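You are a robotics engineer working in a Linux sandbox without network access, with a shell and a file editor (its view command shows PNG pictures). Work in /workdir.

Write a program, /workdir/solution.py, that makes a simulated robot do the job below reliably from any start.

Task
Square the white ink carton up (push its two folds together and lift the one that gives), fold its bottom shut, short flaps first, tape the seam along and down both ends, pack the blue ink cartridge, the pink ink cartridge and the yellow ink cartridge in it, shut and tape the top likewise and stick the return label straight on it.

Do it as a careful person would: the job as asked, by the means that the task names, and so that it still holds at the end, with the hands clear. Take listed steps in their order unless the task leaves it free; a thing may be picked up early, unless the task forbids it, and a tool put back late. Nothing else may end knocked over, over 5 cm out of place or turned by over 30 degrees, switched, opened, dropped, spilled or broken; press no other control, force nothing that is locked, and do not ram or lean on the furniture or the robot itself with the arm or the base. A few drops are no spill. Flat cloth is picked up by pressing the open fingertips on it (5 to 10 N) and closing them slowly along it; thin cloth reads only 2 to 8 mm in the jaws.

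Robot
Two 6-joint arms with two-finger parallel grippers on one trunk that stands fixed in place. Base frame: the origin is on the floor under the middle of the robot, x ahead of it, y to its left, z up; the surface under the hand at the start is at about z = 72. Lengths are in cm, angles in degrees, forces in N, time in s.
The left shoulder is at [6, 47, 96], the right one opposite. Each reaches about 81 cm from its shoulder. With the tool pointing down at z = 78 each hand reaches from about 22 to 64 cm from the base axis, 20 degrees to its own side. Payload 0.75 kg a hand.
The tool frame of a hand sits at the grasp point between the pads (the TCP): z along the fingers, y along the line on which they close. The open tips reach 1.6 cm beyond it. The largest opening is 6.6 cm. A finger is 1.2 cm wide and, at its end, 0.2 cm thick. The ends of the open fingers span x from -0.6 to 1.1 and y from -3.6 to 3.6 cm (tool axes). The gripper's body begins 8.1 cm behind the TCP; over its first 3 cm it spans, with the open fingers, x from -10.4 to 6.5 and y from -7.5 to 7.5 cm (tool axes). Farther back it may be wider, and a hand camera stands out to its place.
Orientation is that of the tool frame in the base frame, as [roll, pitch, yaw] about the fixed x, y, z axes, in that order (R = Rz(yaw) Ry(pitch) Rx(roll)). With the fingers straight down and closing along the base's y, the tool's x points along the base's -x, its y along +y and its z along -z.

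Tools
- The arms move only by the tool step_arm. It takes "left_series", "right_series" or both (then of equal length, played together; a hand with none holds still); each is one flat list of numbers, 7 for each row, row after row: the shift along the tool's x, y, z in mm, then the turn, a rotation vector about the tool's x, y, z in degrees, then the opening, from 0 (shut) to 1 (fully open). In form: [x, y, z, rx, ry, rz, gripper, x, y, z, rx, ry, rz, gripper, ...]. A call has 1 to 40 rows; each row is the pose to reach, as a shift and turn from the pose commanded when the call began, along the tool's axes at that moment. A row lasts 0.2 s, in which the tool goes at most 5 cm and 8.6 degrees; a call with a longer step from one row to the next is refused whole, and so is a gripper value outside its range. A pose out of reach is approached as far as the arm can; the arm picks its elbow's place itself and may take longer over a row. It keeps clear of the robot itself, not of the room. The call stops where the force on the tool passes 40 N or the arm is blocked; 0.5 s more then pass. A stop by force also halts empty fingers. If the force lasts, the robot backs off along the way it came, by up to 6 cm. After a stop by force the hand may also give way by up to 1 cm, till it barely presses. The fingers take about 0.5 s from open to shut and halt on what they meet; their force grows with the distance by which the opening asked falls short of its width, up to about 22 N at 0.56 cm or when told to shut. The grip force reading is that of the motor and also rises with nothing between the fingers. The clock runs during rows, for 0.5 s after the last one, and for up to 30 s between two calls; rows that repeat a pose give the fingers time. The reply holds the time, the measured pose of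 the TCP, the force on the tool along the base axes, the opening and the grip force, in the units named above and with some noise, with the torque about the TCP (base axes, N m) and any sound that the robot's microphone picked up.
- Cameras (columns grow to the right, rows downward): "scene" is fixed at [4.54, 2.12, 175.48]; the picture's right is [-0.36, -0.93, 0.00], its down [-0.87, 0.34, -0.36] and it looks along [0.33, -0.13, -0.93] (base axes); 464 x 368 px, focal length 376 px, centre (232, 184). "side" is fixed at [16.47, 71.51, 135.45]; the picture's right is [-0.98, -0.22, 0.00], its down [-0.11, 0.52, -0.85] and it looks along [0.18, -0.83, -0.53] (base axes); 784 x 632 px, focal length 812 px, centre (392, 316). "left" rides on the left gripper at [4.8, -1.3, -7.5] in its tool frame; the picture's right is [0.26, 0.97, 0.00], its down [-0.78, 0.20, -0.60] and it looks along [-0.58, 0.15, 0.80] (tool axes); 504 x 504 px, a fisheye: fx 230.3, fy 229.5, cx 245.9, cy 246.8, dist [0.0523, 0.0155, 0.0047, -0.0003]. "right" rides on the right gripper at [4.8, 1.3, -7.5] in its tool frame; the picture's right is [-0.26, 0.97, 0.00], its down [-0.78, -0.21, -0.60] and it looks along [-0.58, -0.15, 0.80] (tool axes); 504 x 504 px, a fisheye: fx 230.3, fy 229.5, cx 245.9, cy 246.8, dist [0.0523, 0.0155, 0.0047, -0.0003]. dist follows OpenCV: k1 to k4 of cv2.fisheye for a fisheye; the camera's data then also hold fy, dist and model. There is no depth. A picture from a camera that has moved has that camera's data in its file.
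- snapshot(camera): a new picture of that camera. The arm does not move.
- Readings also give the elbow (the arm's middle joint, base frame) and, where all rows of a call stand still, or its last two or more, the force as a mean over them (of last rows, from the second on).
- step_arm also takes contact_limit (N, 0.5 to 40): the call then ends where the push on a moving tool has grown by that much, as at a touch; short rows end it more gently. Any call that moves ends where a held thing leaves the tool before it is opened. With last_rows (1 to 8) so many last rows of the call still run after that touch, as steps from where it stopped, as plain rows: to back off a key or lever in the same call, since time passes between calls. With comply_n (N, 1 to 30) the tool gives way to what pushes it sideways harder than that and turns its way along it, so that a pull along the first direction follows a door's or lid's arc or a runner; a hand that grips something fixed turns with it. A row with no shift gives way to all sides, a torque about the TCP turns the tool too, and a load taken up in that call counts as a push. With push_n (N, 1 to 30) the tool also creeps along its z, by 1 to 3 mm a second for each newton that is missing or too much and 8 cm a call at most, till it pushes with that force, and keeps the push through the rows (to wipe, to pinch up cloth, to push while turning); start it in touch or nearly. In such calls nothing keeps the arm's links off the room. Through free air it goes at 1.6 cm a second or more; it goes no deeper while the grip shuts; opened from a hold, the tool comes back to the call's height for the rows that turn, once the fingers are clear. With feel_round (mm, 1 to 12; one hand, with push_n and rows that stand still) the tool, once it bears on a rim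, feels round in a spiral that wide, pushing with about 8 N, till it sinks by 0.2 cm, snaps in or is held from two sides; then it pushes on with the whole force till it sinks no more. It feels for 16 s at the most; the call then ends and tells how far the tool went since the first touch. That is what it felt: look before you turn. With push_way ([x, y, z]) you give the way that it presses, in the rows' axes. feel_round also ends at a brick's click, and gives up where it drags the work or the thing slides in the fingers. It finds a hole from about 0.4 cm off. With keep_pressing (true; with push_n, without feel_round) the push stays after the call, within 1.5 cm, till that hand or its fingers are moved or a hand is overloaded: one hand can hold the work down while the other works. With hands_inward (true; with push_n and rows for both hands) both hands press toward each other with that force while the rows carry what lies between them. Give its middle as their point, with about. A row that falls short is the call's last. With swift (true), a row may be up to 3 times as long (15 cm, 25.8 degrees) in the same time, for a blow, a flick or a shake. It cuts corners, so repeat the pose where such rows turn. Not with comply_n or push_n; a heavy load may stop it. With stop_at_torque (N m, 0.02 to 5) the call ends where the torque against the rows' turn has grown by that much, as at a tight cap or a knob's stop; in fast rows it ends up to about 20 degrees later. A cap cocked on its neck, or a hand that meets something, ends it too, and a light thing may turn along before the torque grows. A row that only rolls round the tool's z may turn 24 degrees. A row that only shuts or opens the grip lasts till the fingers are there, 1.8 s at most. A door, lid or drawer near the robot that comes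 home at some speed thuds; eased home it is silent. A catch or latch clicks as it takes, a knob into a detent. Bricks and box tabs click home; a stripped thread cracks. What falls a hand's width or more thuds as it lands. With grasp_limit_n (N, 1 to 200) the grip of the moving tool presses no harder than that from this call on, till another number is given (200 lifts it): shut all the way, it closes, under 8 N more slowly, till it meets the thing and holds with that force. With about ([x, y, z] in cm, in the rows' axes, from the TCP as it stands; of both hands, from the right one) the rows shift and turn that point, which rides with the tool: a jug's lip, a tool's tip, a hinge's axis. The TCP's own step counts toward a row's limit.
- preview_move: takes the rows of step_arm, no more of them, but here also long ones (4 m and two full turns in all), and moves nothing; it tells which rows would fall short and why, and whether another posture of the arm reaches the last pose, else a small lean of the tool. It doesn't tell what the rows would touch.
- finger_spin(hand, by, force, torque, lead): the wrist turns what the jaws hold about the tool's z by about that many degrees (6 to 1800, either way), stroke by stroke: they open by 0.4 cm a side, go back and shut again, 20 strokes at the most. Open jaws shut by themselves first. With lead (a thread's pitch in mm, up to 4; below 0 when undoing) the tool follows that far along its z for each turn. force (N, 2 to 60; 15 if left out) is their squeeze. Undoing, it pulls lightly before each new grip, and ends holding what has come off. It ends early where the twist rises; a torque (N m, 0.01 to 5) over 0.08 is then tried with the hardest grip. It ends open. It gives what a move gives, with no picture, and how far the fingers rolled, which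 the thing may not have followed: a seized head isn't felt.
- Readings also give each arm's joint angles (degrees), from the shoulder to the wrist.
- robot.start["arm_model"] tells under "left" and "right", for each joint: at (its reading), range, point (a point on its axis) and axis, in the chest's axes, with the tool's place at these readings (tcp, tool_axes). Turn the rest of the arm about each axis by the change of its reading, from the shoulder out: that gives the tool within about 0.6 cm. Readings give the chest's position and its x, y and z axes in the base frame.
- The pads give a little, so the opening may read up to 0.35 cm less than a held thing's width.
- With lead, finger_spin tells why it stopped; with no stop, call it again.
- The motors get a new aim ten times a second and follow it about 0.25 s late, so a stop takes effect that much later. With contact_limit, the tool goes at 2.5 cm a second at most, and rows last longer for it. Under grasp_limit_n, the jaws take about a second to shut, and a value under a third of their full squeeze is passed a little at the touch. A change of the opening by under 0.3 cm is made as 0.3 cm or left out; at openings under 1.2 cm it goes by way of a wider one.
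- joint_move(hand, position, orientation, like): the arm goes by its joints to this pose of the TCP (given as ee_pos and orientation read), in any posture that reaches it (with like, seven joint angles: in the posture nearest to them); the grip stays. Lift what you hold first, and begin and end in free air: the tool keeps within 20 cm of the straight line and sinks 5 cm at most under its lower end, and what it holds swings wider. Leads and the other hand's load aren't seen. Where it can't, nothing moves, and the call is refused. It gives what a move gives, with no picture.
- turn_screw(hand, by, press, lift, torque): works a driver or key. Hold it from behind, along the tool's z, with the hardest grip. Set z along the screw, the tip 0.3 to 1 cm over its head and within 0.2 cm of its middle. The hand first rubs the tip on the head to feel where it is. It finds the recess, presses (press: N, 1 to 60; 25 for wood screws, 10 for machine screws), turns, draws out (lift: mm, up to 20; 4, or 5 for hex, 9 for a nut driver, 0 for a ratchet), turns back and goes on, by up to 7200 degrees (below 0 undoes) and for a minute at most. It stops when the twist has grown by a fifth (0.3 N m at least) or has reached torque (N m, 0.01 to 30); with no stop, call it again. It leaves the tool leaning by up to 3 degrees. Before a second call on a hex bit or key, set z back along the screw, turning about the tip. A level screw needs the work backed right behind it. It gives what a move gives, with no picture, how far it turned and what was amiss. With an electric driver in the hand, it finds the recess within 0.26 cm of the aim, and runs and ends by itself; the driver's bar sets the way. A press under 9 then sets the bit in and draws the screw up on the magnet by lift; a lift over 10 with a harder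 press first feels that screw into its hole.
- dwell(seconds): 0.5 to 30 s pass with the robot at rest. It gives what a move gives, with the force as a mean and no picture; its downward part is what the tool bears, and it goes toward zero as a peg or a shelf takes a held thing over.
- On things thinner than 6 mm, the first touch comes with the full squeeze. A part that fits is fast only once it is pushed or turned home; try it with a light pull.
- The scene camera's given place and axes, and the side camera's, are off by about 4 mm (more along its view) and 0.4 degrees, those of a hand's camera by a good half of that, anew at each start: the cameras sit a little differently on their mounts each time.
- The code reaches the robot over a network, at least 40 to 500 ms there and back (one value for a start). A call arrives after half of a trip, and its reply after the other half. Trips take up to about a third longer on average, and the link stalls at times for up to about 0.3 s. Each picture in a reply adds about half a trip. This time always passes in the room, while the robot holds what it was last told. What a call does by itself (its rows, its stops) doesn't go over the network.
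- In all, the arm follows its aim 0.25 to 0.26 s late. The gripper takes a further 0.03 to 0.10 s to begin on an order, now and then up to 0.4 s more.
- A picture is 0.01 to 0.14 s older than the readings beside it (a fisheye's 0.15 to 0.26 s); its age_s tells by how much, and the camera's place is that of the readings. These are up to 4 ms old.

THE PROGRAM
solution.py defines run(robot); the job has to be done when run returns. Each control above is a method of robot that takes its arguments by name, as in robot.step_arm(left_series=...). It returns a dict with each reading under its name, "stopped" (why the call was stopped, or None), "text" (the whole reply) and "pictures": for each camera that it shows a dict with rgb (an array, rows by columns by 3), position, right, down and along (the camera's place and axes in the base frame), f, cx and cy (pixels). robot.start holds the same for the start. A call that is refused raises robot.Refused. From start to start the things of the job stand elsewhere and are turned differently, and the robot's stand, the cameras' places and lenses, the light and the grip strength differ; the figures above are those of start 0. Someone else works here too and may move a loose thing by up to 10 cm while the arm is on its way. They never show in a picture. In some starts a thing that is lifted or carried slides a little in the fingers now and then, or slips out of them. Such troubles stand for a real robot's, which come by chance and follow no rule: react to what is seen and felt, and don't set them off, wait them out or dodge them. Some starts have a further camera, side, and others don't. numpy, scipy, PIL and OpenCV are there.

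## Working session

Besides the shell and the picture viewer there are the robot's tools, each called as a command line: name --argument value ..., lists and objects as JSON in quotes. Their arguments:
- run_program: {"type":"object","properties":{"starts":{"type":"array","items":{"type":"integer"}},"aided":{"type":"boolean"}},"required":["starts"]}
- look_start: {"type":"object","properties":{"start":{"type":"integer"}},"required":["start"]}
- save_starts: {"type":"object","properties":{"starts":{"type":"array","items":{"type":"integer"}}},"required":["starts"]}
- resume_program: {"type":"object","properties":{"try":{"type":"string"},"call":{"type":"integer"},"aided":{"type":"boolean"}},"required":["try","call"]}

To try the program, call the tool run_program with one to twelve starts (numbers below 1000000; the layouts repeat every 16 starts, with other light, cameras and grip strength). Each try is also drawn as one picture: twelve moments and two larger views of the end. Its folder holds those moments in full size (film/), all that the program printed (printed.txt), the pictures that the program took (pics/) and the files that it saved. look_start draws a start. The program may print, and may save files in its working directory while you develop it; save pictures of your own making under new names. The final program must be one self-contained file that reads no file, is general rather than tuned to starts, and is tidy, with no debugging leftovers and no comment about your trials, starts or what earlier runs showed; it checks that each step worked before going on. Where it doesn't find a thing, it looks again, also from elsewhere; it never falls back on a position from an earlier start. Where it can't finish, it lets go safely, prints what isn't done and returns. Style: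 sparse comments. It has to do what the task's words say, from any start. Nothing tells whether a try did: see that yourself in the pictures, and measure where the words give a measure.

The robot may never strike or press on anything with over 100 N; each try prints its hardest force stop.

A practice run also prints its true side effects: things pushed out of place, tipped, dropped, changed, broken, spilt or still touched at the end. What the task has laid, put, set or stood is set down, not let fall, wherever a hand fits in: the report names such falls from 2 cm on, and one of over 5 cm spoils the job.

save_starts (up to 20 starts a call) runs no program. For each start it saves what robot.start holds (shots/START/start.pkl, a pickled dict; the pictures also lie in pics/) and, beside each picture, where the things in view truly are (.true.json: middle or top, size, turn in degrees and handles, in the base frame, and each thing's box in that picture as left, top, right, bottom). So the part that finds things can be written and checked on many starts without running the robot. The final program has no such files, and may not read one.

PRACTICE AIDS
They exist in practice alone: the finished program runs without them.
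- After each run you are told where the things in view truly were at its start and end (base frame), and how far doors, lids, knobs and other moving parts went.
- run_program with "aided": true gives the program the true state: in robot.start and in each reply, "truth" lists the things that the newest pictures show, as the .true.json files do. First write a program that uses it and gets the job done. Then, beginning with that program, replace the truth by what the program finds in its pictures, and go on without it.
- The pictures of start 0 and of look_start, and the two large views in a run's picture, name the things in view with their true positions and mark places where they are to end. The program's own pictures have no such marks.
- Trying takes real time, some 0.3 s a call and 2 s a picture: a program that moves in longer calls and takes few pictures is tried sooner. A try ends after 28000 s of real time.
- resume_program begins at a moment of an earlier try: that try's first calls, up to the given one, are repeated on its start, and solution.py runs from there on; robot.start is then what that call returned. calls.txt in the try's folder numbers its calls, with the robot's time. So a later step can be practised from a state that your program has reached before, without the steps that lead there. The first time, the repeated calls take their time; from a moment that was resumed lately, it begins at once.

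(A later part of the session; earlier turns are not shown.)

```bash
    def frames(x, y, sense, way):
        turned = lambda part, z: pose([x, y, z], rot(rot(Z, way) @ X, 180 * sense * part) @ rot(Z, way - line) @ start[:3, :3])
        return [turned(0, start[2, 3]), *[turned(part, np.interp(part, [0, 0.6, 1], [90.5, 91.5, 80])) for part in np.linspace(0, 1, 9)], turned(1, 77.3)]

    def stages(tilt, *place):
        tilts = [tilt, *(90 + (tilt - 90) * np.cos(np.linspace(0, math.pi, 9))), 180 - tilt]
        grips = lambda frame, tilt, back=0: corner_grips(frame, -1, carton.skew, 0, tilt, roll=180, back=back)
        way = frames(*place)
        return series([grips(start, tilt, 6), grips(start, tilt), *map(grips, way, tilts), grips(way[-1], tilts[-1], 4)])

    option, _ = choose(rig, itertools.product((55, 62, 70), (40, 43), (-7, -4, -1), (1, -1), (80, 90, 100)), stages, rig.room('carton'), 0.7,
                       dislike=lambda tilt, x, y, sense, way: (70 - tilt) / 30 + abs(y + 4) / 20 + (100 - way) / 100)
    path = stages(*option)
    part = lambda first, last: both(lambda hand: path[hand][first:last])
    clamp = lambda way, force: {'left': -force * rot(Z, way) @ X, 'right': force * rot(Z, way) @ X}
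    approach(rig, carton, 0.7, **path)
    rig.go(**part(1, 2), speed=1, hold=0)
    rig.go(**part(1, 2), push=clamp(line, 10), hold=1)
    rig.go(**part(2, 3), push=clamp(option[-1], 11), speed=1.2, turn=3, hold=1)
    trace(rig, 'clamped')
    rig.go(**part(3, 4), speed=1, hold=1)
    trace(rig, 'up', 'side scene')
    rig.go(**part(4, 12), speed=1.5, turn=5, hold=1)
    trace(rig, 'over', 'side scene')
    rig.go(**part(12, 13), speed=0.6, hold=1)
    trace(rig, 'down')
    rig.go(**part(12, 13), push=clamp(0, 0), hold=1)
    rig.go(**part(13, 14), speed=1.5, hold=0)
    end = frames(*option[1:])[-1]
    rig.things['carton'] = Carton('up', *end[:2, 3], heading(end[:3, 0]), 180 - carton.skew)


def turn_over(rig):
    carton = find(rig, rig.things['carton'], Carton('down', *SPOT, 120, 90, 90, 90, 90, 90))
    return carton.way == 'up' or flip(rig, carton)


def astray(carton, slack=1.):
    return np.linalg.norm(carton.middle - SPOT) > 2 * slack or abs(carton.yaw - WORK_YAW) > 6 * slack


def steer(rig, carton):
    """Turns and slides the carton toward the working place by its edges."""
    turn = WORK_YAW - carton.yaw

    def stages(diagonal, part, tilt, slant):
        end = carton.at([*SPOT, carton.yaw + part * turn]).frame
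        grips = lambda frame, back=0: corner_grips(frame, diagonal, carton.skew, 2.5, tilt, slant, back=back)
        return series([grips(carton.frame, 4), *[grips(blend(carton.frame, end, s)) for s in np.linspace(0, 1, 4)], grips(end, 4)])

    tilts = (60, 70) if min(carton.bent.values()) < -20 else (40, 50, 60)
    option, _ = choose(rig, itertools.product((1, -1), np.linspace(0, 1, 21), tilts, (0, -20, 20)), stages, rig.room('carton'), 0.7,
                       dislike=lambda diagonal, part, tilt, slant: abs(turn) * (1 - part) / 5 + abs(slant) / 80)
    path = stages(*option)
    approach(rig, carton, sin((carton.skew if option[0] > 0 else 180 - carton.skew) / 2), **path)
    rig.go(**both(lambda hand: path[hand][1]), speed=1, hold=1)
    rig.go(**both(lambda hand: path[hand][2:-1]), speed=1.2, turn=3, hold=1)
    trace(rig, 'steered')
    rig.go(**both(lambda hand: path[hand][-1]), hold=1)
    rig.things['carton'] = carton.at([*SPOT, carton.yaw + option[1] * turn])


def fingertip(rig, hand, points, boxes, allowed, spared=2.4):
    """Poses that lead shut fingertips along some points."""
    shifts = np.array([pose(point) for point in points])

    def along(*orientation):
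        return {hand: shifts @ tip_pose([0, 0, 0], toward(*orientation))}

    option, _ = choose(rig, [o for o in ORIENTATIONS if allowed(toward(*o)[:, 2])], along, boxes, spared=spared,
                       dislike=lambda azimuth, tilt, roll: tilt / 200)
    return list(along(*option)[hand])


def splay(rig, carton, kind):
    """Bends a pair of flaps outward to make room for the hand."""
    angle = {'long': 75, 'short': 90}[kind]

    def path(hand):
        points = [on_flap(carton.hinge(hand, kind), a, 6, -0.4) for a in np.linspace(35, -angle, 5)]
        boxes = [*rig.room('carton'), carton.beyond(hand, kind), carton.box(flaps=False), *carton.flaps(OTHER[kind])]
        return fingertip(rig, hand, [points[0] + 5 * Z, *points, points[-1] + 4 * Z, points[-1] + 10 * Z], boxes, lambda z: z[2] < -0.9)

    paths = both(path)
    approach(rig, carton, 0, **paths)
    rig.go(**both(lambda hand: paths[hand][1:-2]), speed=1.2)
    rig.wait(6)
    rig.go(**both(lambda hand: paths[hand][-2:]), speed=1.5)
    carton.bend(**{kind: -0.5 * angle})
    trace(rig, 'splayed')


def fold(rig, carton, kind, hands, angle):
    """Pushes flaps over with the fingertips, which stay on them."""

    def path(hand):
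        hinge, start = carton.hinge(hand, kind), min(0, carton.bent[hand, kind])
        along = -3.2 * (kind == 'short' and hand == 'right')
        points = [on_flap(hinge, a, r, along=along) for a, r in ((start - 22, 10), (start - 22, 8.5), *[(a, 5.5) for a in np.linspace(start - 10, angle, 6)])]
        boxes = [*rig.room('carton'), carton.box(flaps=False), *carton.flaps('long' if kind == 'short' else None)]
        boxes += [carton.beyond(hand, kind)] if len(hands) > 1 else hand_boxes(rig.arms[OTHER[hand]].goal)
        return fingertip(rig, hand, [points[0] + 5 * Z, *points[1:]], boxes, lambda z: z @ hinge[:3, 0] < (0.55 if start < -20 else 0.2) * z[2])

    paths = {hand: path(hand) for hand in hands}
    rig.swing(**paths, grip={hand: 0 for hand in hands})
    rig.learn(*hands)
    if kind == 'short':
        confirm(rig, carton)
    rig.go(**{hand: paths[hand][1:5] for hand in hands}, speed=1.2)
    trace(rig, 'half')
    rig.go(**{hand: paths[hand][5:] for hand in hands}, speed=1.2)
    trace(rig, 'folded', 'side scene')
    carton.bent.update({(hand, kind): 75 for hand in hands})


def withdraw(rig, carton, kind, hands):
    """Lets folded flaps come up gently."""
    path = lambda hand: [tip_pose(on_flap(carton.hinge(hand, kind), a, r), rig.arms[hand].goal[:3, :3]) for a, r in ((60, 6), (35, 7.5), (20, 13))]
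    rig.go(**{hand: path(hand) for hand in hands}, push={hand: 0 * Z for hand in hands}, speed=1.5, hold=1)


def crease(rig, carton, hand):
    """Pinches a short flap against its wall, so that it stays down."""
    hinge = carton.hinge(hand, 'short')

    def stages(azimuth, tilt, along):
        places = ((2.2, 9), (2.2, -2.7), (0.5, -2.7), (0.7, 0), (0.7, 10))
        return {hand: [hinge @ tip_pose([-inside, along, z], toward(azimuth, tilt)) for inside, z in places]}

    options = itertools.product([side + turn for side in (90, -90) for turn in (-20, -10, 0, 10, 20)], (0, 8, 16), (-2, -1, 0, 1, 2))
    option, _ = choose(rig, options, stages, [*rig.room('carton'), *carton.flaps('long'), *hand_boxes(rig.arms[OTHER[hand]].goal)], 1,
                       dislike=lambda azimuth, tilt, along: abs(abs(azimuth) - 90) / 100 + abs(along) / 20)
    above, astride, shut, loose, clear = stages(*option)[hand]
    rig.swing(**{hand: [above, astride, shut]}, grip={hand: 1})
    rig.learn(hand)
    rig.go(**{hand: astride}, speed=1.2, push={hand: -4 * Z}, hold=1)
    rig.go(**{hand: shut}, speed=0.3, grip={hand: 0.26}, ease=True)
    trace(rig, 'creased', 'side scene')
    rig.wait(6)
    rig.go(**{hand: loose}, speed=0.8, grip={hand: 0.4}, push={hand: 0 * Z}, hold=1)
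    rig.go(**{hand: clear}, hold=1)
    trace(rig, 'sprung')


def shut(rig, carton):
    """Short flaps first: the left one is creased and the right one held down, till a long flap traps them."""
    fold(rig, carton, 'short', HANDS, 102)
    rig.wait(2)
    withdraw(rig, carton, 'short', ['left'])
    crease(rig, carton, 'left')
    rig.save('creased')
    fold(rig, carton, 'long', ['left'], 92)
    rig.go(left=rig.left.goal, push={'left': -8 * Z}, hold=1)
    trace(rig, 'pressed')
    rig.go(right=shifted(rig.right.goal, 10 * Z))
    trace(rig, 'unpinned')
    fold(rig, carton, 'long', ['right'], 95)
    rig.wait(6)
    withdraw(rig, carton, 'long', HANDS)
    carton.bend(long=60)
    trace(rig, 'shut', 'side scene')


def close(rig):
    carton = find(rig, rig.things['carton'])
    if min(carton.bent.values()) > 35:
        return True
    return steer(rig, carton) if astray(carton, 1 if carton.way == 'down' else 2) else shut(rig, carton)


def check_hold(rig, width):
    if abs(rig.right.opening - width) > 0.8:
        raise Again(f'the {rig.held} is not in the hand')


def pack(rig, carton, cartridge, slot):
    """Stands a cartridge across the carton, clear of the right short flap's swing."""
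    arm = rig.right
    place = carton.frame @ pose([slot, 0, (0.35 if abs(slot) < 2.2 else 0.8) + CARTRIDGE[2] - RIM['up']])

    def stages(side, tilt, lean, shift, turned):
        grip = tip_pose([0, shift, 0.6], toward(side, tilt))
        pick, put = cartridge.frame @ pose(R=rot(Y, lean)) @ grip, place @ pose(R=rot(Z, turned)) @ grip
        return {'right': [shifted(pick, 9 * Z), pick, shifted(put, 17 * Z), put]}

    option, _ = choose(rig, itertools.product((90, -90), range(-15, 21, 5), (0, -8, 8), (0, -1, 1), (0, 180)), stages,
                       rig.room('carton', cartridge.name, *packed(rig)) + carton.cover(), 0.65, spared=0, margin=1,
                       dislike=lambda side, tilt, lean, shift, turned: abs(tilt) / 100 + abs(lean) / 20 + abs(shift) / 5)
    over, pick, above, put = path = stages(*option)['right']
    approach(rig, cartridge, 0.8, 'right', right=path)
    rig.go(right=pick, speed=1.2)
    rig.jaws(right=0, options={'grasp_limit_n': 14})
    rig.held, arm.cargo = cartridge.name, apply(inverse(pick), box_points(cartridge.box(), 3))
    trace(rig, 'gripped')
    rig.go(right=over, speed=1.5)
    check_hold(rig, 2.9)
    rig.swing(right=[above, put])
    rig.go(right=shifted(put, 7 * Z), speed=2)
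    rig.learn('right')
    check_hold(rig, 2.9)
    rig.go(right=put, speed=1)
    trace(rig, 'put', 'scene side')
    rig.things[rig.held] = cartridge.at([*place[:2, 3], carton.yaw])
    rig.held, arm.cargo = None, NOTHING
    rig.jaws(right=0.56)
    rig.go(right=above, speed=2, options={'grasp_limit_n': 200})


def packed(rig):
    inside = lambda thing: (np.abs(apply(inverse(rig.things['carton'].frame), thing.frame[:3, 3])[:2]) < HALF).all()
    return [name for name in CARTRIDGES if inside(rig.things[name])]


def fill(rig):
    carton = find(rig, rig.things['carton'])
    left_out = [rig.things[name] for name in CARTRIDGES if name not in packed(rig)]
    upright = [kind for kind in ('long', 'short') if max(carton.bent[hand, kind] for hand in HANDS) > -20]
    if not left_out:
        return all([rig.things.pop(name) for name in CARTRIDGES])
    if astray(carton, 1 if len(upright) == 2 else 2.5):
        return steer(rig, carton)
    if upright:
        return splay(rig, carton, upright[0])
    cartridge = min(left_out, key=lambda thing: thing.numbers[0])
    return pack(rig, carton, cartridge if cartridge.view is carton.view else find(rig, cartridge), 6 - 4 * len(left_out))


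GUN_GRIP = pose([-19, 3.3, -0.9], np.diag([1., -1, -1]))
GUN_BODY = span([-16.3, -1.2, -2.9], [1.2, 11.3, 2.9])


def gun_path(rig, gun):
    """From lying to hanging: the head stays down while the handle, rising, tips in the jaws."""

    def stages(yaw, tilt):
        grip = gun.frame @ GUN_GRIP @ pose(R=rot(Y, -tilt) @ rot(Z, yaw))
        rise = lambda angle: shifted(grip, 19 * (sin(angle) * Z + (1 - cos(angle)) * gun.frame[:3, 0]))
        return {'right': [grip @ pose(-10 * Z), *map(rise, np.linspace(0, 42 - tilt, 3)), shifted(rise(42 - tilt), 9 * Z)]}

    option, _ = choose(rig, itertools.product(range(-10, 11, 2), (0, 10, 20, 30)), stages, rig.room('gun'), 0.7,
                       dislike=lambda yaw, tilt: abs(yaw) / 10 - tilt / 100)
    return stages(*option)['right']


def take_gun(rig, gun):
    arm, path = rig.right, gun_path(rig, gun)
    approach(rig, gun, 0.8, 'right', right=path)
    rig.go(right=path[1], speed=1.2)
    rig.jaws(right=0)
    rig.held, rig.home = 'gun', rig.home or gun
    arm.load, arm.load_at = 5, np.array([5, -1.5, 4])
    rig.go(right=path[2:], speed=1.2)
    check_hold(rig, 2.1)
    hold = see_held_gun(rig)
    print('hold', rig.fitted, arm.opening)
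    arm.load_at, arm.cargo = apply(hold, [-12, 5, 0]), apply(hold, box_points(GUN_BODY, 3))


def return_gun(rig):
    arm, path = rig.right, gun_path(rig, rig.home)[::-1]
    rig.swing(right=path)
    rig.go(right=path[1:-1], speed=1)
    rig.held, rig.things['gun'] = None, rig.home
    arm.load, arm.cargo, arm.point = 0, NOTHING, TIP
    rig.jaws(right=0.8)
    rig.go(right=path[-1], speed=2, hold=1)


class Seam:
    """Leads the gun's roller: x along the seam from the right end, z above the shut flaps."""

    def __init__(self, rig, carton):
        self.rig, self.frame = rig, shifted(carton.frame, 0.52 * Z)
        self.lead, self.fix, self.cant = np.zeros(3), np.zeros(3), 0.5
        self.hold = see_held_gun(rig)
        rig.right.point = self.hold[:3, 3]

    def pose(self, x, z, lean):
        gun = pose(self.lead + [x, 0, z], rot(Y, lean) @ rot(X, self.cant) @ np.column_stack([-Z, -X, Y]))
        return self.frame @ gun @ inverse(self.hold)

    def sight(self):
        check_hold(self.rig, 2.1)
        hold = see_held_gun(self.rig)
        self.fix = see_roller(self.rig, hold)
        self.hold = hold @ pose(self.fix)

    def roll(self, *way, push=(0, 0), within=0.8):
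        """Goes some way and makes up for what the roller then lacks; tells whether tape was heard to run."""
        x, z, lean = way[-1]
        free = np.array([abs(push[0]) <= abs(push[1]), 1, abs(push[1]) <= abs(push[0])])
        for _ in range(3):
            self.rig.go(right=[self.pose(*place) for place in way], push={'right': self.frame[:3, :3] @ [push[0], 0, push[1]]}, speed=0.6, hold=2)
            check_hold(self.rig, 2.1)
            gun = inverse(self.frame) @ self.rig.right.at @ see_held_gun(self.rig) @ pose(self.fix)
            lack = ([x, 0, z] - gun[:3, 3]) * free
            self.cant -= max(0, math.degrees(math.asin(gun[1, 0])) - 2.5)
            self.lead = np.clip(self.lead + 0.8 * lack, -2.5, 2.5)
            seam_report(self, (x, z, lean), push, gun)
            if np.linalg.norm(lack) < within and abs(lack[1]) < 0.55:
                break
            way = way[-1:]
        return self.rig.heard('rip') > 0

    def press(self, x, z, lean):
        """Presses on an end wall till the tape takes; gives that force."""
        self.rig.heard('rip')
        for force in range(6, 14, 2):
            if self.roll((x, z, lean), push=(-np.sign(x) * force, 0), within=1):
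                break
        return force


def tape(rig, carton, gun):
    """The left hand holds the flaps down, first astride the seam and then beside it, while the right one runs the gun."""
    top, end = shifted(carton.frame, 0.52 * Z), HALF[0] + CARD / 2 + ROLLER
    middle = lambda z: top @ tip_pose([5, 0, z], toward(180, 40))
    side = lambda z: top @ tip_pose([4, -5.6, z], toward(123, 40, -90))
    approach(rig, carton, 1, left=[middle(9), middle(0), side(0)])
    rig.go(left=middle(0.2), speed=1, hold=1)
    rig.go(left=middle(0.2), push={'left': -14 * Z}, hold=1)
    trace(rig, 'held', 'side scene')
    take_gun(rig, gun)
    rig.save('gun')
    seam = Seam(rig, carton)
    carton.bend(short=90, long=90)
    rig.swing(right=[seam.pose(*place) for place in ((-9, 7, -15), (-end, -4, -15), (0, ROLLER, 15), (end, 0, 54), (end, -5, 56))], speed=2.5)
    rig.go(right=seam.pose(-7, 3, -15), speed=1, hold=2)
    rig.learn('right')
    seam.sight()
    seam.roll((-end - 1.5, 3, -15), (-end - 1.2, -4, -15), within=0.5)
    force = seam.press(-end, -4, -15)
    seam.roll((-end, -0.8, -15), push=(force + 1, 2))
    seam.roll((-end - 0.4, -0.2, -15), (-end - 0.2, 2, -12))
    seam.roll((-10.6, 2, -8))
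    force, silent = 8, 0
    for x in np.linspace(-10.6, 10.4, 9):
        silent = 0 if seam.roll((x, ROLLER, np.interp(x, [-10, 10], [-8, 28])), push=(2, -force), within=0.7 if x > 10 else 2) else silent + 1
        force = min(12, force + 2 * (silent > 1))
        if -4 < x < -2:
            rig.go(left=middle(4), push={'left': 0 * Z}, hold=0)
            rig.go(left=[side(3), side(0.2)], grip={'left': 0}, ease=True, speed=1.5, hold=1)
            rig.go(left=side(0.2), push={'left': -14 * Z}, hold=1)
    seam.roll((10.8, 1.9, 32), (end + 0.6, 1, 56), within=1)
    seam.roll((end + 0.9, -1.9, 56), within=0.6)
    force = seam.press(end, -1.9, 56)
    seam.roll((end, -5.1, 56), push=(-force - 1, -2))
    trace(rig, 'leg', 'side scene')
    for lean in (42, 34, 26):
        seam.roll((end, -5.1, lean), push=(-6, 0), within=2)
        if rig.heard('snap'):
            break
    rig.go(right=[seam.pose(end + 3, -5, 40), seam.pose(end + 3.5, 6, 40)], push={'right': 0 * Z}, speed=1.5, hold=1)
    rig.go(left=side(9), push={'left': 0 * Z}, hold=1)
    trace(rig, 'taped', 'side scene')
    return_gun(rig)


def bare(carton, xs, ys):
    """How much of some places on the shut carton shows no tape."""
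    places = apply(carton.frame, np.dstack(np.meshgrid(xs, ys, 0.52)))
    return carton.view.camera.sample(places, carton.view.pale).mean()


def seal(rig):
    carton = find(rig, rig.things['carton'])
    print('  bare', bare(carton, np.linspace(-10, 10, 21), [-0.8, 0.8]))
    if carton.marks and bare(carton, np.linspace(-10, 10, 21), [-0.8, 0.8]) < 0.4:
        return True
    gun = rig.things['gun']
    return steer(rig, carton) if astray(carton) else tape(rig, carton, gun if gun.view is carton.view else find(rig, gun))


HANGING = 10.3


def stick(rig, carton, label):
    """Peels the label off by its free end, lands the other end first and lays it down from there."""
    place = carton.frame @ placed(0, -2.8, 0.52, 180)

    def picking(roll, dip):
        pinch = label.frame @ tip_pose([1.1 - LABEL[0], 0, 0], toward(0, 90 - dip, roll))
        raised = shifted(pinch, label.frame[:3, :3] @ [-3, 0, 9])
        return {'left': [shifted(pinch, -5 * label.frame[:3, 0]), pinch, pinch @ pose(-2 * Z), raised, shifted(raised, 7 * Z),
                         laying(roll, 38, 7), laying(roll, 7)]}

    def laying(roll, angle, above=0.):
        return place @ tip_pose([LABEL[0] - HANGING * cos(angle), 0, HANGING * sin(angle) + above], toward(0, 65, roll))

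    (roll, dip), _ = choose(rig, itertools.product((90, -90), (15, 20, 25, 30)), picking, rig.room('label', 'carton'), 0.4,
                            dislike=lambda roll, dip: abs(dip - 22) / 50)
    path = picking(roll, dip)['left']
    approach(rig, label, 0.45, left=path)
    rig.go(left=path[1], speed=1, hold=1)
    rig.jaws(left=0)
    trace(rig, 'pinched', 'side scene')
    rig.go(left=path[2:5], speed=1, hold=0)
    rig.go(left=path[5], speed=2, hold=0)
    rig.go(left=laying(roll, 38, 2), speed=1)
    rig.learn('left')
    trace(rig, 'over', 'side scene')
    rig.go(left=[laying(roll, 38, -0.6), *[laying(roll, angle) for angle in (28, 20, 12)]], speed=0.5, hold=1)
    trace(rig, 'laid', 'side scene')

    def pressing(tilt, turn):
        return {'right': [place @ tip_pose([x, 0, z], toward(180, tilt, turn)) for x, z in ((5, 6), (5, 0), (-5, 0))]}

    option, _ = choose(rig, itertools.product((10, 20, 30, 40), (0, 180)), pressing, rig.room('carton'), 0.6)
    over = lambda x, z: place @ tip_pose([x, 0, z], toward(180, *option))

    def dab(x):
        rig.go(right=[over(x, 1.2), over(x, 0)], push={'right': 0 * Z}, speed=0.8, hold=0)
        rig.go(right=over(x, 0), push={'right': -6 * Z}, hold=1)

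    rig.swing(right=pressing(*option)['right'], grip={'right': 0.65})
    rig.learn('right')
    for x in (5, 3.5, 2, 0.5):
        dab(x)
        if x > 1:
            rig.go(right=over(x, 1.2), push={'right': 0 * Z}, hold=0)
    rig.go(left=laying(roll, 7), speed=0.6, hold=0)
    rig.jaws(left=0.25)
    rig.go(left=shifted(laying(roll, 7), place[:3, :3] @ [-3, 0, 0.8]), speed=0.5, hold=0)
    rig.go(left=shifted(laying(roll, 7), place[:3, :3] @ [-10, 0, 7]), speed=1.5, hold=0)
    trace(rig, 'let go', 'side scene')
    for x in (0.5, -1, -2.4, -3.8, -5.1):
        if x < 0:
            dab(x)
        rig.go(right=over(x, 1.2), push={'right': 0 * Z}, hold=0)
    rig.go(right=over(-5, 9), hold=0)
    trace(rig, 'labelled', 'side scene')


def label_it(rig):
    carton, label = find(rig, rig.things['carton']), rig.things['label']
    print('  bare', bare(carton, np.linspace(-4, 4, 9), [-1, 0]))
    if bare(carton, np.linspace(-4, 4, 9), [-1, 0]) > 0.7 and label.view is not carton.view:
        return True
    return steer(rig, carton) if astray(carton, 2) else stick(rig, carton, label if label.view is carton.view else find(rig, label))


def recover(rig):
    """Eases off, lets go of what is left between the fingers and rises."""
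    for arm in rig.arms.values():
        arm.load, arm.cargo, arm.point = 0, NOTHING, TIP
    rig.go(**both(lambda hand: rig.arms[hand].aim), push=both(lambda hand: 0 * Z), grip={'right': 0.8} if rig.held else None, options={'grasp_limit_n': 200})
    rig.held = None
    rig.go(**both(lambda hand: shifted(rig.arms[hand].goal, np.clip(100 - rig.arms[hand].tip[2], 0, 6) * Z)), hold=0)


def persist(rig, step, rounds):
    """Each round of a step begins with a look, and either finds the step done or takes it further."""
    for _ in range(rounds):
        try:
            if step(rig):
                return
        except Again as why:
            print(f'Again: {why}.')
            recover(rig)
        rig.save('round')
    raise Failed('it does not work out')


STEPS = [('find the things', survey, 1), ('square the carton up', square_up, 14), ('fold its bottom shut', close, 9), ('tape its bottom', seal, 7),
         ('turn it over', turn_over, 5), ('pack the cartridges', fill, 16), ('fold its top shut', close, 7), ('tape its top', seal, 7),
         ('stick the label on', label_it, 6)]
E
python3 - <<'E'
import re
t=open('/workdir/dev/things.py').read()
t=t.replace("    height, spread, yaws, marks = TABLE, [3, 3, 8], range(0, 360, 15), 0","    height, spread, yaws, marks, view = TABLE, [3, 3, 8], range(0, 360, 15), 0, None")
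t=t.replace("""        self.quality = rig.fitted = quality  #D
        return self.at(x) if quality > 0.5 else None""","""        thing = self.at(x)
        thing.view = view
        thing.quality = rig.fitted = quality  #D
        return thing if quality > 0.5 else None""").replace("rig.things[name], thing.view = thing, view","rig.things[name] = thing")
open('/workdir/dev/things.py','w').write(t)
r=open('/workdir/dev/rig.py').read()
r=r.replace("self.things, self.held, self.doubted = {}, None, None","self.things, self.held, self.doubted, self.home = {}, None, None, None").replace("self.cargo = np.zeros((0, 3))","self.cargo = NOTHING").replace("SOFTNESS = np","NOTHING = np.zeros((0, 3))\nSOFTNESS = np")
open('/workdir/dev/rig.py','w').write(r)
d=open('/workdir/dev/dbg.py').read()
d=d[:d.index('def thing(r, name)')]+'''def thing(r, name):
    for t in r['truth']:
        if t['name'] == name: return t
'''+d[d.index('def gun_in_tool'):d.index('class GunTest')]+'''def trace(rig, tag, cam='scene'):
    if rig.quiet: cam = ''
    cam = ' '.join(c for c in cam.split() if c != 'side' or rig.has_side)
    rep(rig, '%03d%s' % (rig.calls, tag.replace(' ', '')), cam)
def report(rig, what, thing, guess, how):
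    if thing is None: return print('  !!', what, guess.name, 'not seen %.2f' % rig.fitted)
    print(what, 'q%.2f' % thing.quality, compare(rig.last_truth.get('truth'), thing), '| off', ','.join('%.1f' % v for v in thing.numbers[:3] - guess.numbers[:3]), how or '')
def run_steps(rig, first=0, last=99):
    if not first: rig.has_side = 'side' in rig.robot.start['pictures']
    for k, (name, step, rounds) in enumerate(STEPS):
        if first <= k <= last:
            print('####', k, name)
            rig.step = k
            try: persist(rig, step, rounds)
            except Failed as why: return print('FAILED', why)
            rig.save('after %d' % k)
'''+d[d.index('def seam_report'):] if 'def seam_report' in d else d[:d.index('def thing(r, name)')]+'''def thing(r, name):
    for t in r['truth']:
        if t['name'] == name: return t
'''+d[d.index('def gun_in_tool'):d.index('class GunTest')]+'''def trace(rig, tag, cam='scene'):
    if rig.quiet: cam = ''
    cam = ' '.join(c for c in cam.split() if c != 'side' or rig.has_side)
    rep(rig, '%03d%s' % (rig.calls, tag.replace(' ', '')), cam)
def report(rig, what, thing, guess, how):
    if thing is None: return print('  !!', what, guess.name, 'not seen %.2f' % rig.fitted)
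    print(what, 'q%.2f' % thing.quality, compare(rig.last_truth.get('truth'), thing), '| off', ','.join('%.1f' % v for v in thing.numbers[:3] - guess.numbers[:3]), how or '')
def run_steps(rig, first=0, last=99):
    if not first: rig.has_side = 'side' in rig.robot.start['pictures']
    for k, (name, step, rounds) in enumerate(STEPS):
        if first <= k <= last:
            print('####', k, name)
            rig.step = k
            try: persist(rig, step, rounds)
            except Failed as why: return print('FAILED', why)
            rig.save('after %d' % k)
def seam_report(seam, goal, push, gun):
    rig = seam.rig
    r = rig.last_truth
    angles = lambda G: '%3.0f %4.1f' % (math.degrees(math.atan2(-G[0, 0], -G[2, 0])), math.degrees(math.asin(G[1, 0])))
    f = lambda v: ','.join('%.1f' % x for x in v)
    line = '  %s p%s seen %s %s' % (f(goal), list(map(int, push)), f(gun[:3, 3]), angles(gun))
    if r.get('truth') and thing(r, 'blue tape gun'):
        G = inverse(seam.frame) @ rig.right.at @ gun_in_tool(rig, r) @ pose([.4, .05, 0])
        line += ' true %s %s' % (f(G[:3, 3]), angles(G))
    print(line, 'lead', f(seam.lead), 'dr %.0f' % rig.fitted[2], ''.join(rig.sounds).replace(',', '').split())
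'''
a=d.index('    def save('); b=d.index('SHORT = ')
d=d[:a]+'''    def save(self, tag):
        more = {k: v for k, v in self.__dict__.items() if k not in ('robot', 'arms', 'left', 'right', 'reply', 'last_truth', 'things', 'home', 'doubted')}
        pack = lambda t: t and (type(t).__name__, {k: v for k, v in t.__dict__.items() if k != 'view'})
        pickle.dump(dict(arms={h: dict(a.__dict__) for h, a in self.arms.items()}, more=more, things={n: pack(t) for n, t in self.things.items()},
                         home=pack(self.home), doubted=pack(self.doubted)), open(f'ck_{self.calls}.pkl', 'wb'))
        print('ck', tag, self.calls, 't', round(self.reply['time_s']), 'real', round(time.time() - T0))
    def load(self, path):
        d = pickle.load(open('/workdir/runs/' + path, 'rb'))
        for h, a in self.arms.items():
            for k in set(d['arms'][h]) - {'reading', 'angles', 'opening', 'force'}: setattr(a, k, d['arms'][h][k])
        self.__dict__.update(d['more'])
        def unpack(p):
            if p:
                t = object.__new__(globals()[p[0]]); t.__dict__.update(p[1]); return t
        self.things = {n: unpack(p) for n, p in d['things'].items()}
        self.home, self.doubted = unpack(d['home']), unpack(d['doubted'])
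        return self
'''+d[b:]
d=d.replace("    has_side = False\n","    has_side = False\n    quiet = False\n    last_truth = {}\n")
a=d.index("            for t in self.reply.get('truth') or []:"); b=d.index("        return rows")
d=d[:a]+'''            c = clearance(P, boxes['platform'])
            if c.min() < 0.3: print('  !! near platform', h, '%.1f' % c.min())
'''+d[b:]
open('/workdir/dev/dbg.py','w').write(d)
e=open('/workdir/dev/explain.py').read()
e=e.replace("names = {id(b): n for n, b in [*rig.boxes.items(), ('platform', FURNITURE[0]), ('table', FURNITURE[1])]}","names = {str(b[0]): n for n, b in [*[(n, t.box()) for n, t in rig.things.items()], ('platform', FURNITURE[0]), ('table', FURNITURE[1])]}").replace("names.get(id(box), k)","names.get(str(box[0]), k)")
open('/workdir/dev/explain.py','w').write(e)
E
sed -i 's#dev/see.py dev/job.py#dev/see.py dev/find.py dev/things.py dev/job.py#' dev/go.sh
sed -i 's/        s.things = {}/        s.things = {}; s.held = None/' dev/env.py
python3 /tmp/t.py
cat > dev/e46.py <<'E'
def run(robot):
    run_steps(Rig(robot), 0, 2)
E
bash dev/go.sh dev/e46.py; python3 -m pyflakes solution.py 2>/dev/null | head
```

```text
0  lea 0.87  car 0.95 0.0,-0.0,0.1,0.1 lab 1.00 0.2,-0.0,-0.5 gun 0.73 0.2,0.3,1.1 blu 0.96 0.0,-0.2,-0.2 pin 0.80 0.1,-0.1,-3.2 yel 0.91 0.1,-0.3,-1.5 4.8s
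3  lea 0.86  car 0.95 -0.0,-0.3,-0.3,1.7 lab 1.00 0.3,-0.3,-1.9 gun 0.68 -0.2,-0.4,0.1 blu 0.92 -0.0,-0.7,-1.3 pin 0.76 -0.1,-0.5,0.3 yel 0.86 -0.2,-0.4,2.7 4.7s
9  lea 0.89  car 0.96 -0.6,0.1,-0.1,4.0 lab 1.01 -0.6,0.2,-0.6 gun 0.63 -0.3,0.1,0.3 blu 0.87 -0.3,-0.4,0.7 pin 0.83 -0.5,0.0,1.3 yel 0.86 -0.6,-0.0,-1.9 4.2s
15  lea 0.91  car 0.95 0.3,0.1,0.2,0.6 lab 0.99 0.3,0.1,0.4 gun 0.70 0.5,0.3,0.9 blu 0.83 0.6,-0.5,0.3 pin 0.74 0.4,-0.1,-0.4 yel 0.92 0.2,-0.2,-0.6 3.5s
```

```bash
cd /workdir; ls; ls dev; wc -l dev/*.py solution.py; cat dev/go.sh; cat dev/e46.py; cat dev/o.sh
```

```text
__pycache__
dev
pics
runs
shots
solution.py
start0
v
a1.py
a2.py
a3.py
a4.py
a5.py
a6.py
a7.py
a8.py
a9.py
base0.py
calib.py
crop.py
dbg.py
e1.py
e10.py
e11.py
e12.py
e13.py
e14.py
e15.py
e16.py
e17.py
e18.py
e19.py
e2.py
e20.py
e21.py
e22.py
e23.py
e24.py
e25.py
e26.py
e27.py
e28.py
e29.py
e3.py
e30.py
e31.py
e32.py
e33.py
e34.py
e35.py
e36.py
e37.py
e38.py
e39.py
e3b.py
e4.py
e40.py
e41.py
e42.py
e43.py
e44.py
e45.py
e46.py
e5.py
e6.py
e7.py
e8.py
e9.py
env.py
explain.py
find.py
find0.py
go.sh
ik.py
job.py
job_mid.py
job_old.py
last.sh
lib.py
o.sh
ov.py
rig.py
rig0.py
rig1.py
see.py
sheet.py
things.py
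truth.py
view.py
    15 dev/a1.py
    15 dev/a2.py
    19 dev/a3.py
    18 dev/a4.py
    23 dev/a5.py
    22 dev/a6.py
    63 dev/a7.py
    34 dev/a8.py
    26 dev/a9.py
    23 dev/base0.py
   121 dev/calib.py
     8 dev/crop.py
   111 dev/dbg.py
    18 dev/e1.py
    23 dev/e10.py
     5 dev/e11.py
    20 dev/e12.py
    24 dev/e13.py
    22 dev/e14.py
    23 dev/e15.py
    30 dev/e16.py
     8 dev/e17.py
    25 dev/e18.py
    63 dev/e19.py
    21 dev/e2.py
    27 dev/e20.py
    21 dev/e21.py
    24 dev/e22.py
    25 dev/e23.py
    23 dev/e24.py
    42 dev/e25.py
    46 dev/e26.py
    34 dev/e27.py
    41 dev/e28.py
    23 dev/e29.py
    21 dev/e3.py
    22 dev/e30.py
    39 dev/e31.py
    67 dev/e32.py
    66 dev/e33.py
    35 dev/e34.py
    32 dev/e35.py
    48 dev/e36.py
    16 dev/e37.py
    15 dev/e38.py
    14 dev/e39.py
    12 dev/e3b.py
    13 dev/e4.py
     9 dev/e40.py
    14 dev/e41.py
    17 dev/e42.py
    44 dev/e43.py
    51 dev/e44.py
     2 dev/e45.py
     2 dev/e46.py
    18 dev/e5.py
    16 dev/e6.py
    17 dev/e7.py
    32 dev/e8.py
    16 dev/e9.py
    48 dev/env.py
    16 dev/explain.py
   124 dev/find.py
    88 dev/find0.py
     7 dev/ik.py
   649 dev/job.py
   611 dev/job_mid.py
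   372 dev/job_old.py
   169 dev/lib.py
    21 dev/ov.py
   336 dev/rig.py
   159 dev/rig0.py
   292 dev/rig1.py
    94 dev/see.py
    15 dev/sheet.py
   252 dev/things.py
    30 dev/truth.py
    19 dev/view.py
  1904 solution.py
  6930 total
#!/bin/bash
cd /workdir; cat dev/lib.py dev/rig.py dev/calib.py dev/see.py dev/find.py dev/things.py dev/job.py dev/dbg.py dev/explain.py dev/truth.py "$@" > solution.py; python3 -m py_compile solution.py
def run(robot):
    run_steps(Rig(robot), 0, 2)
cat $(ls -d /workdir/runs/* | sort -V | tail -1)/out.txt
```

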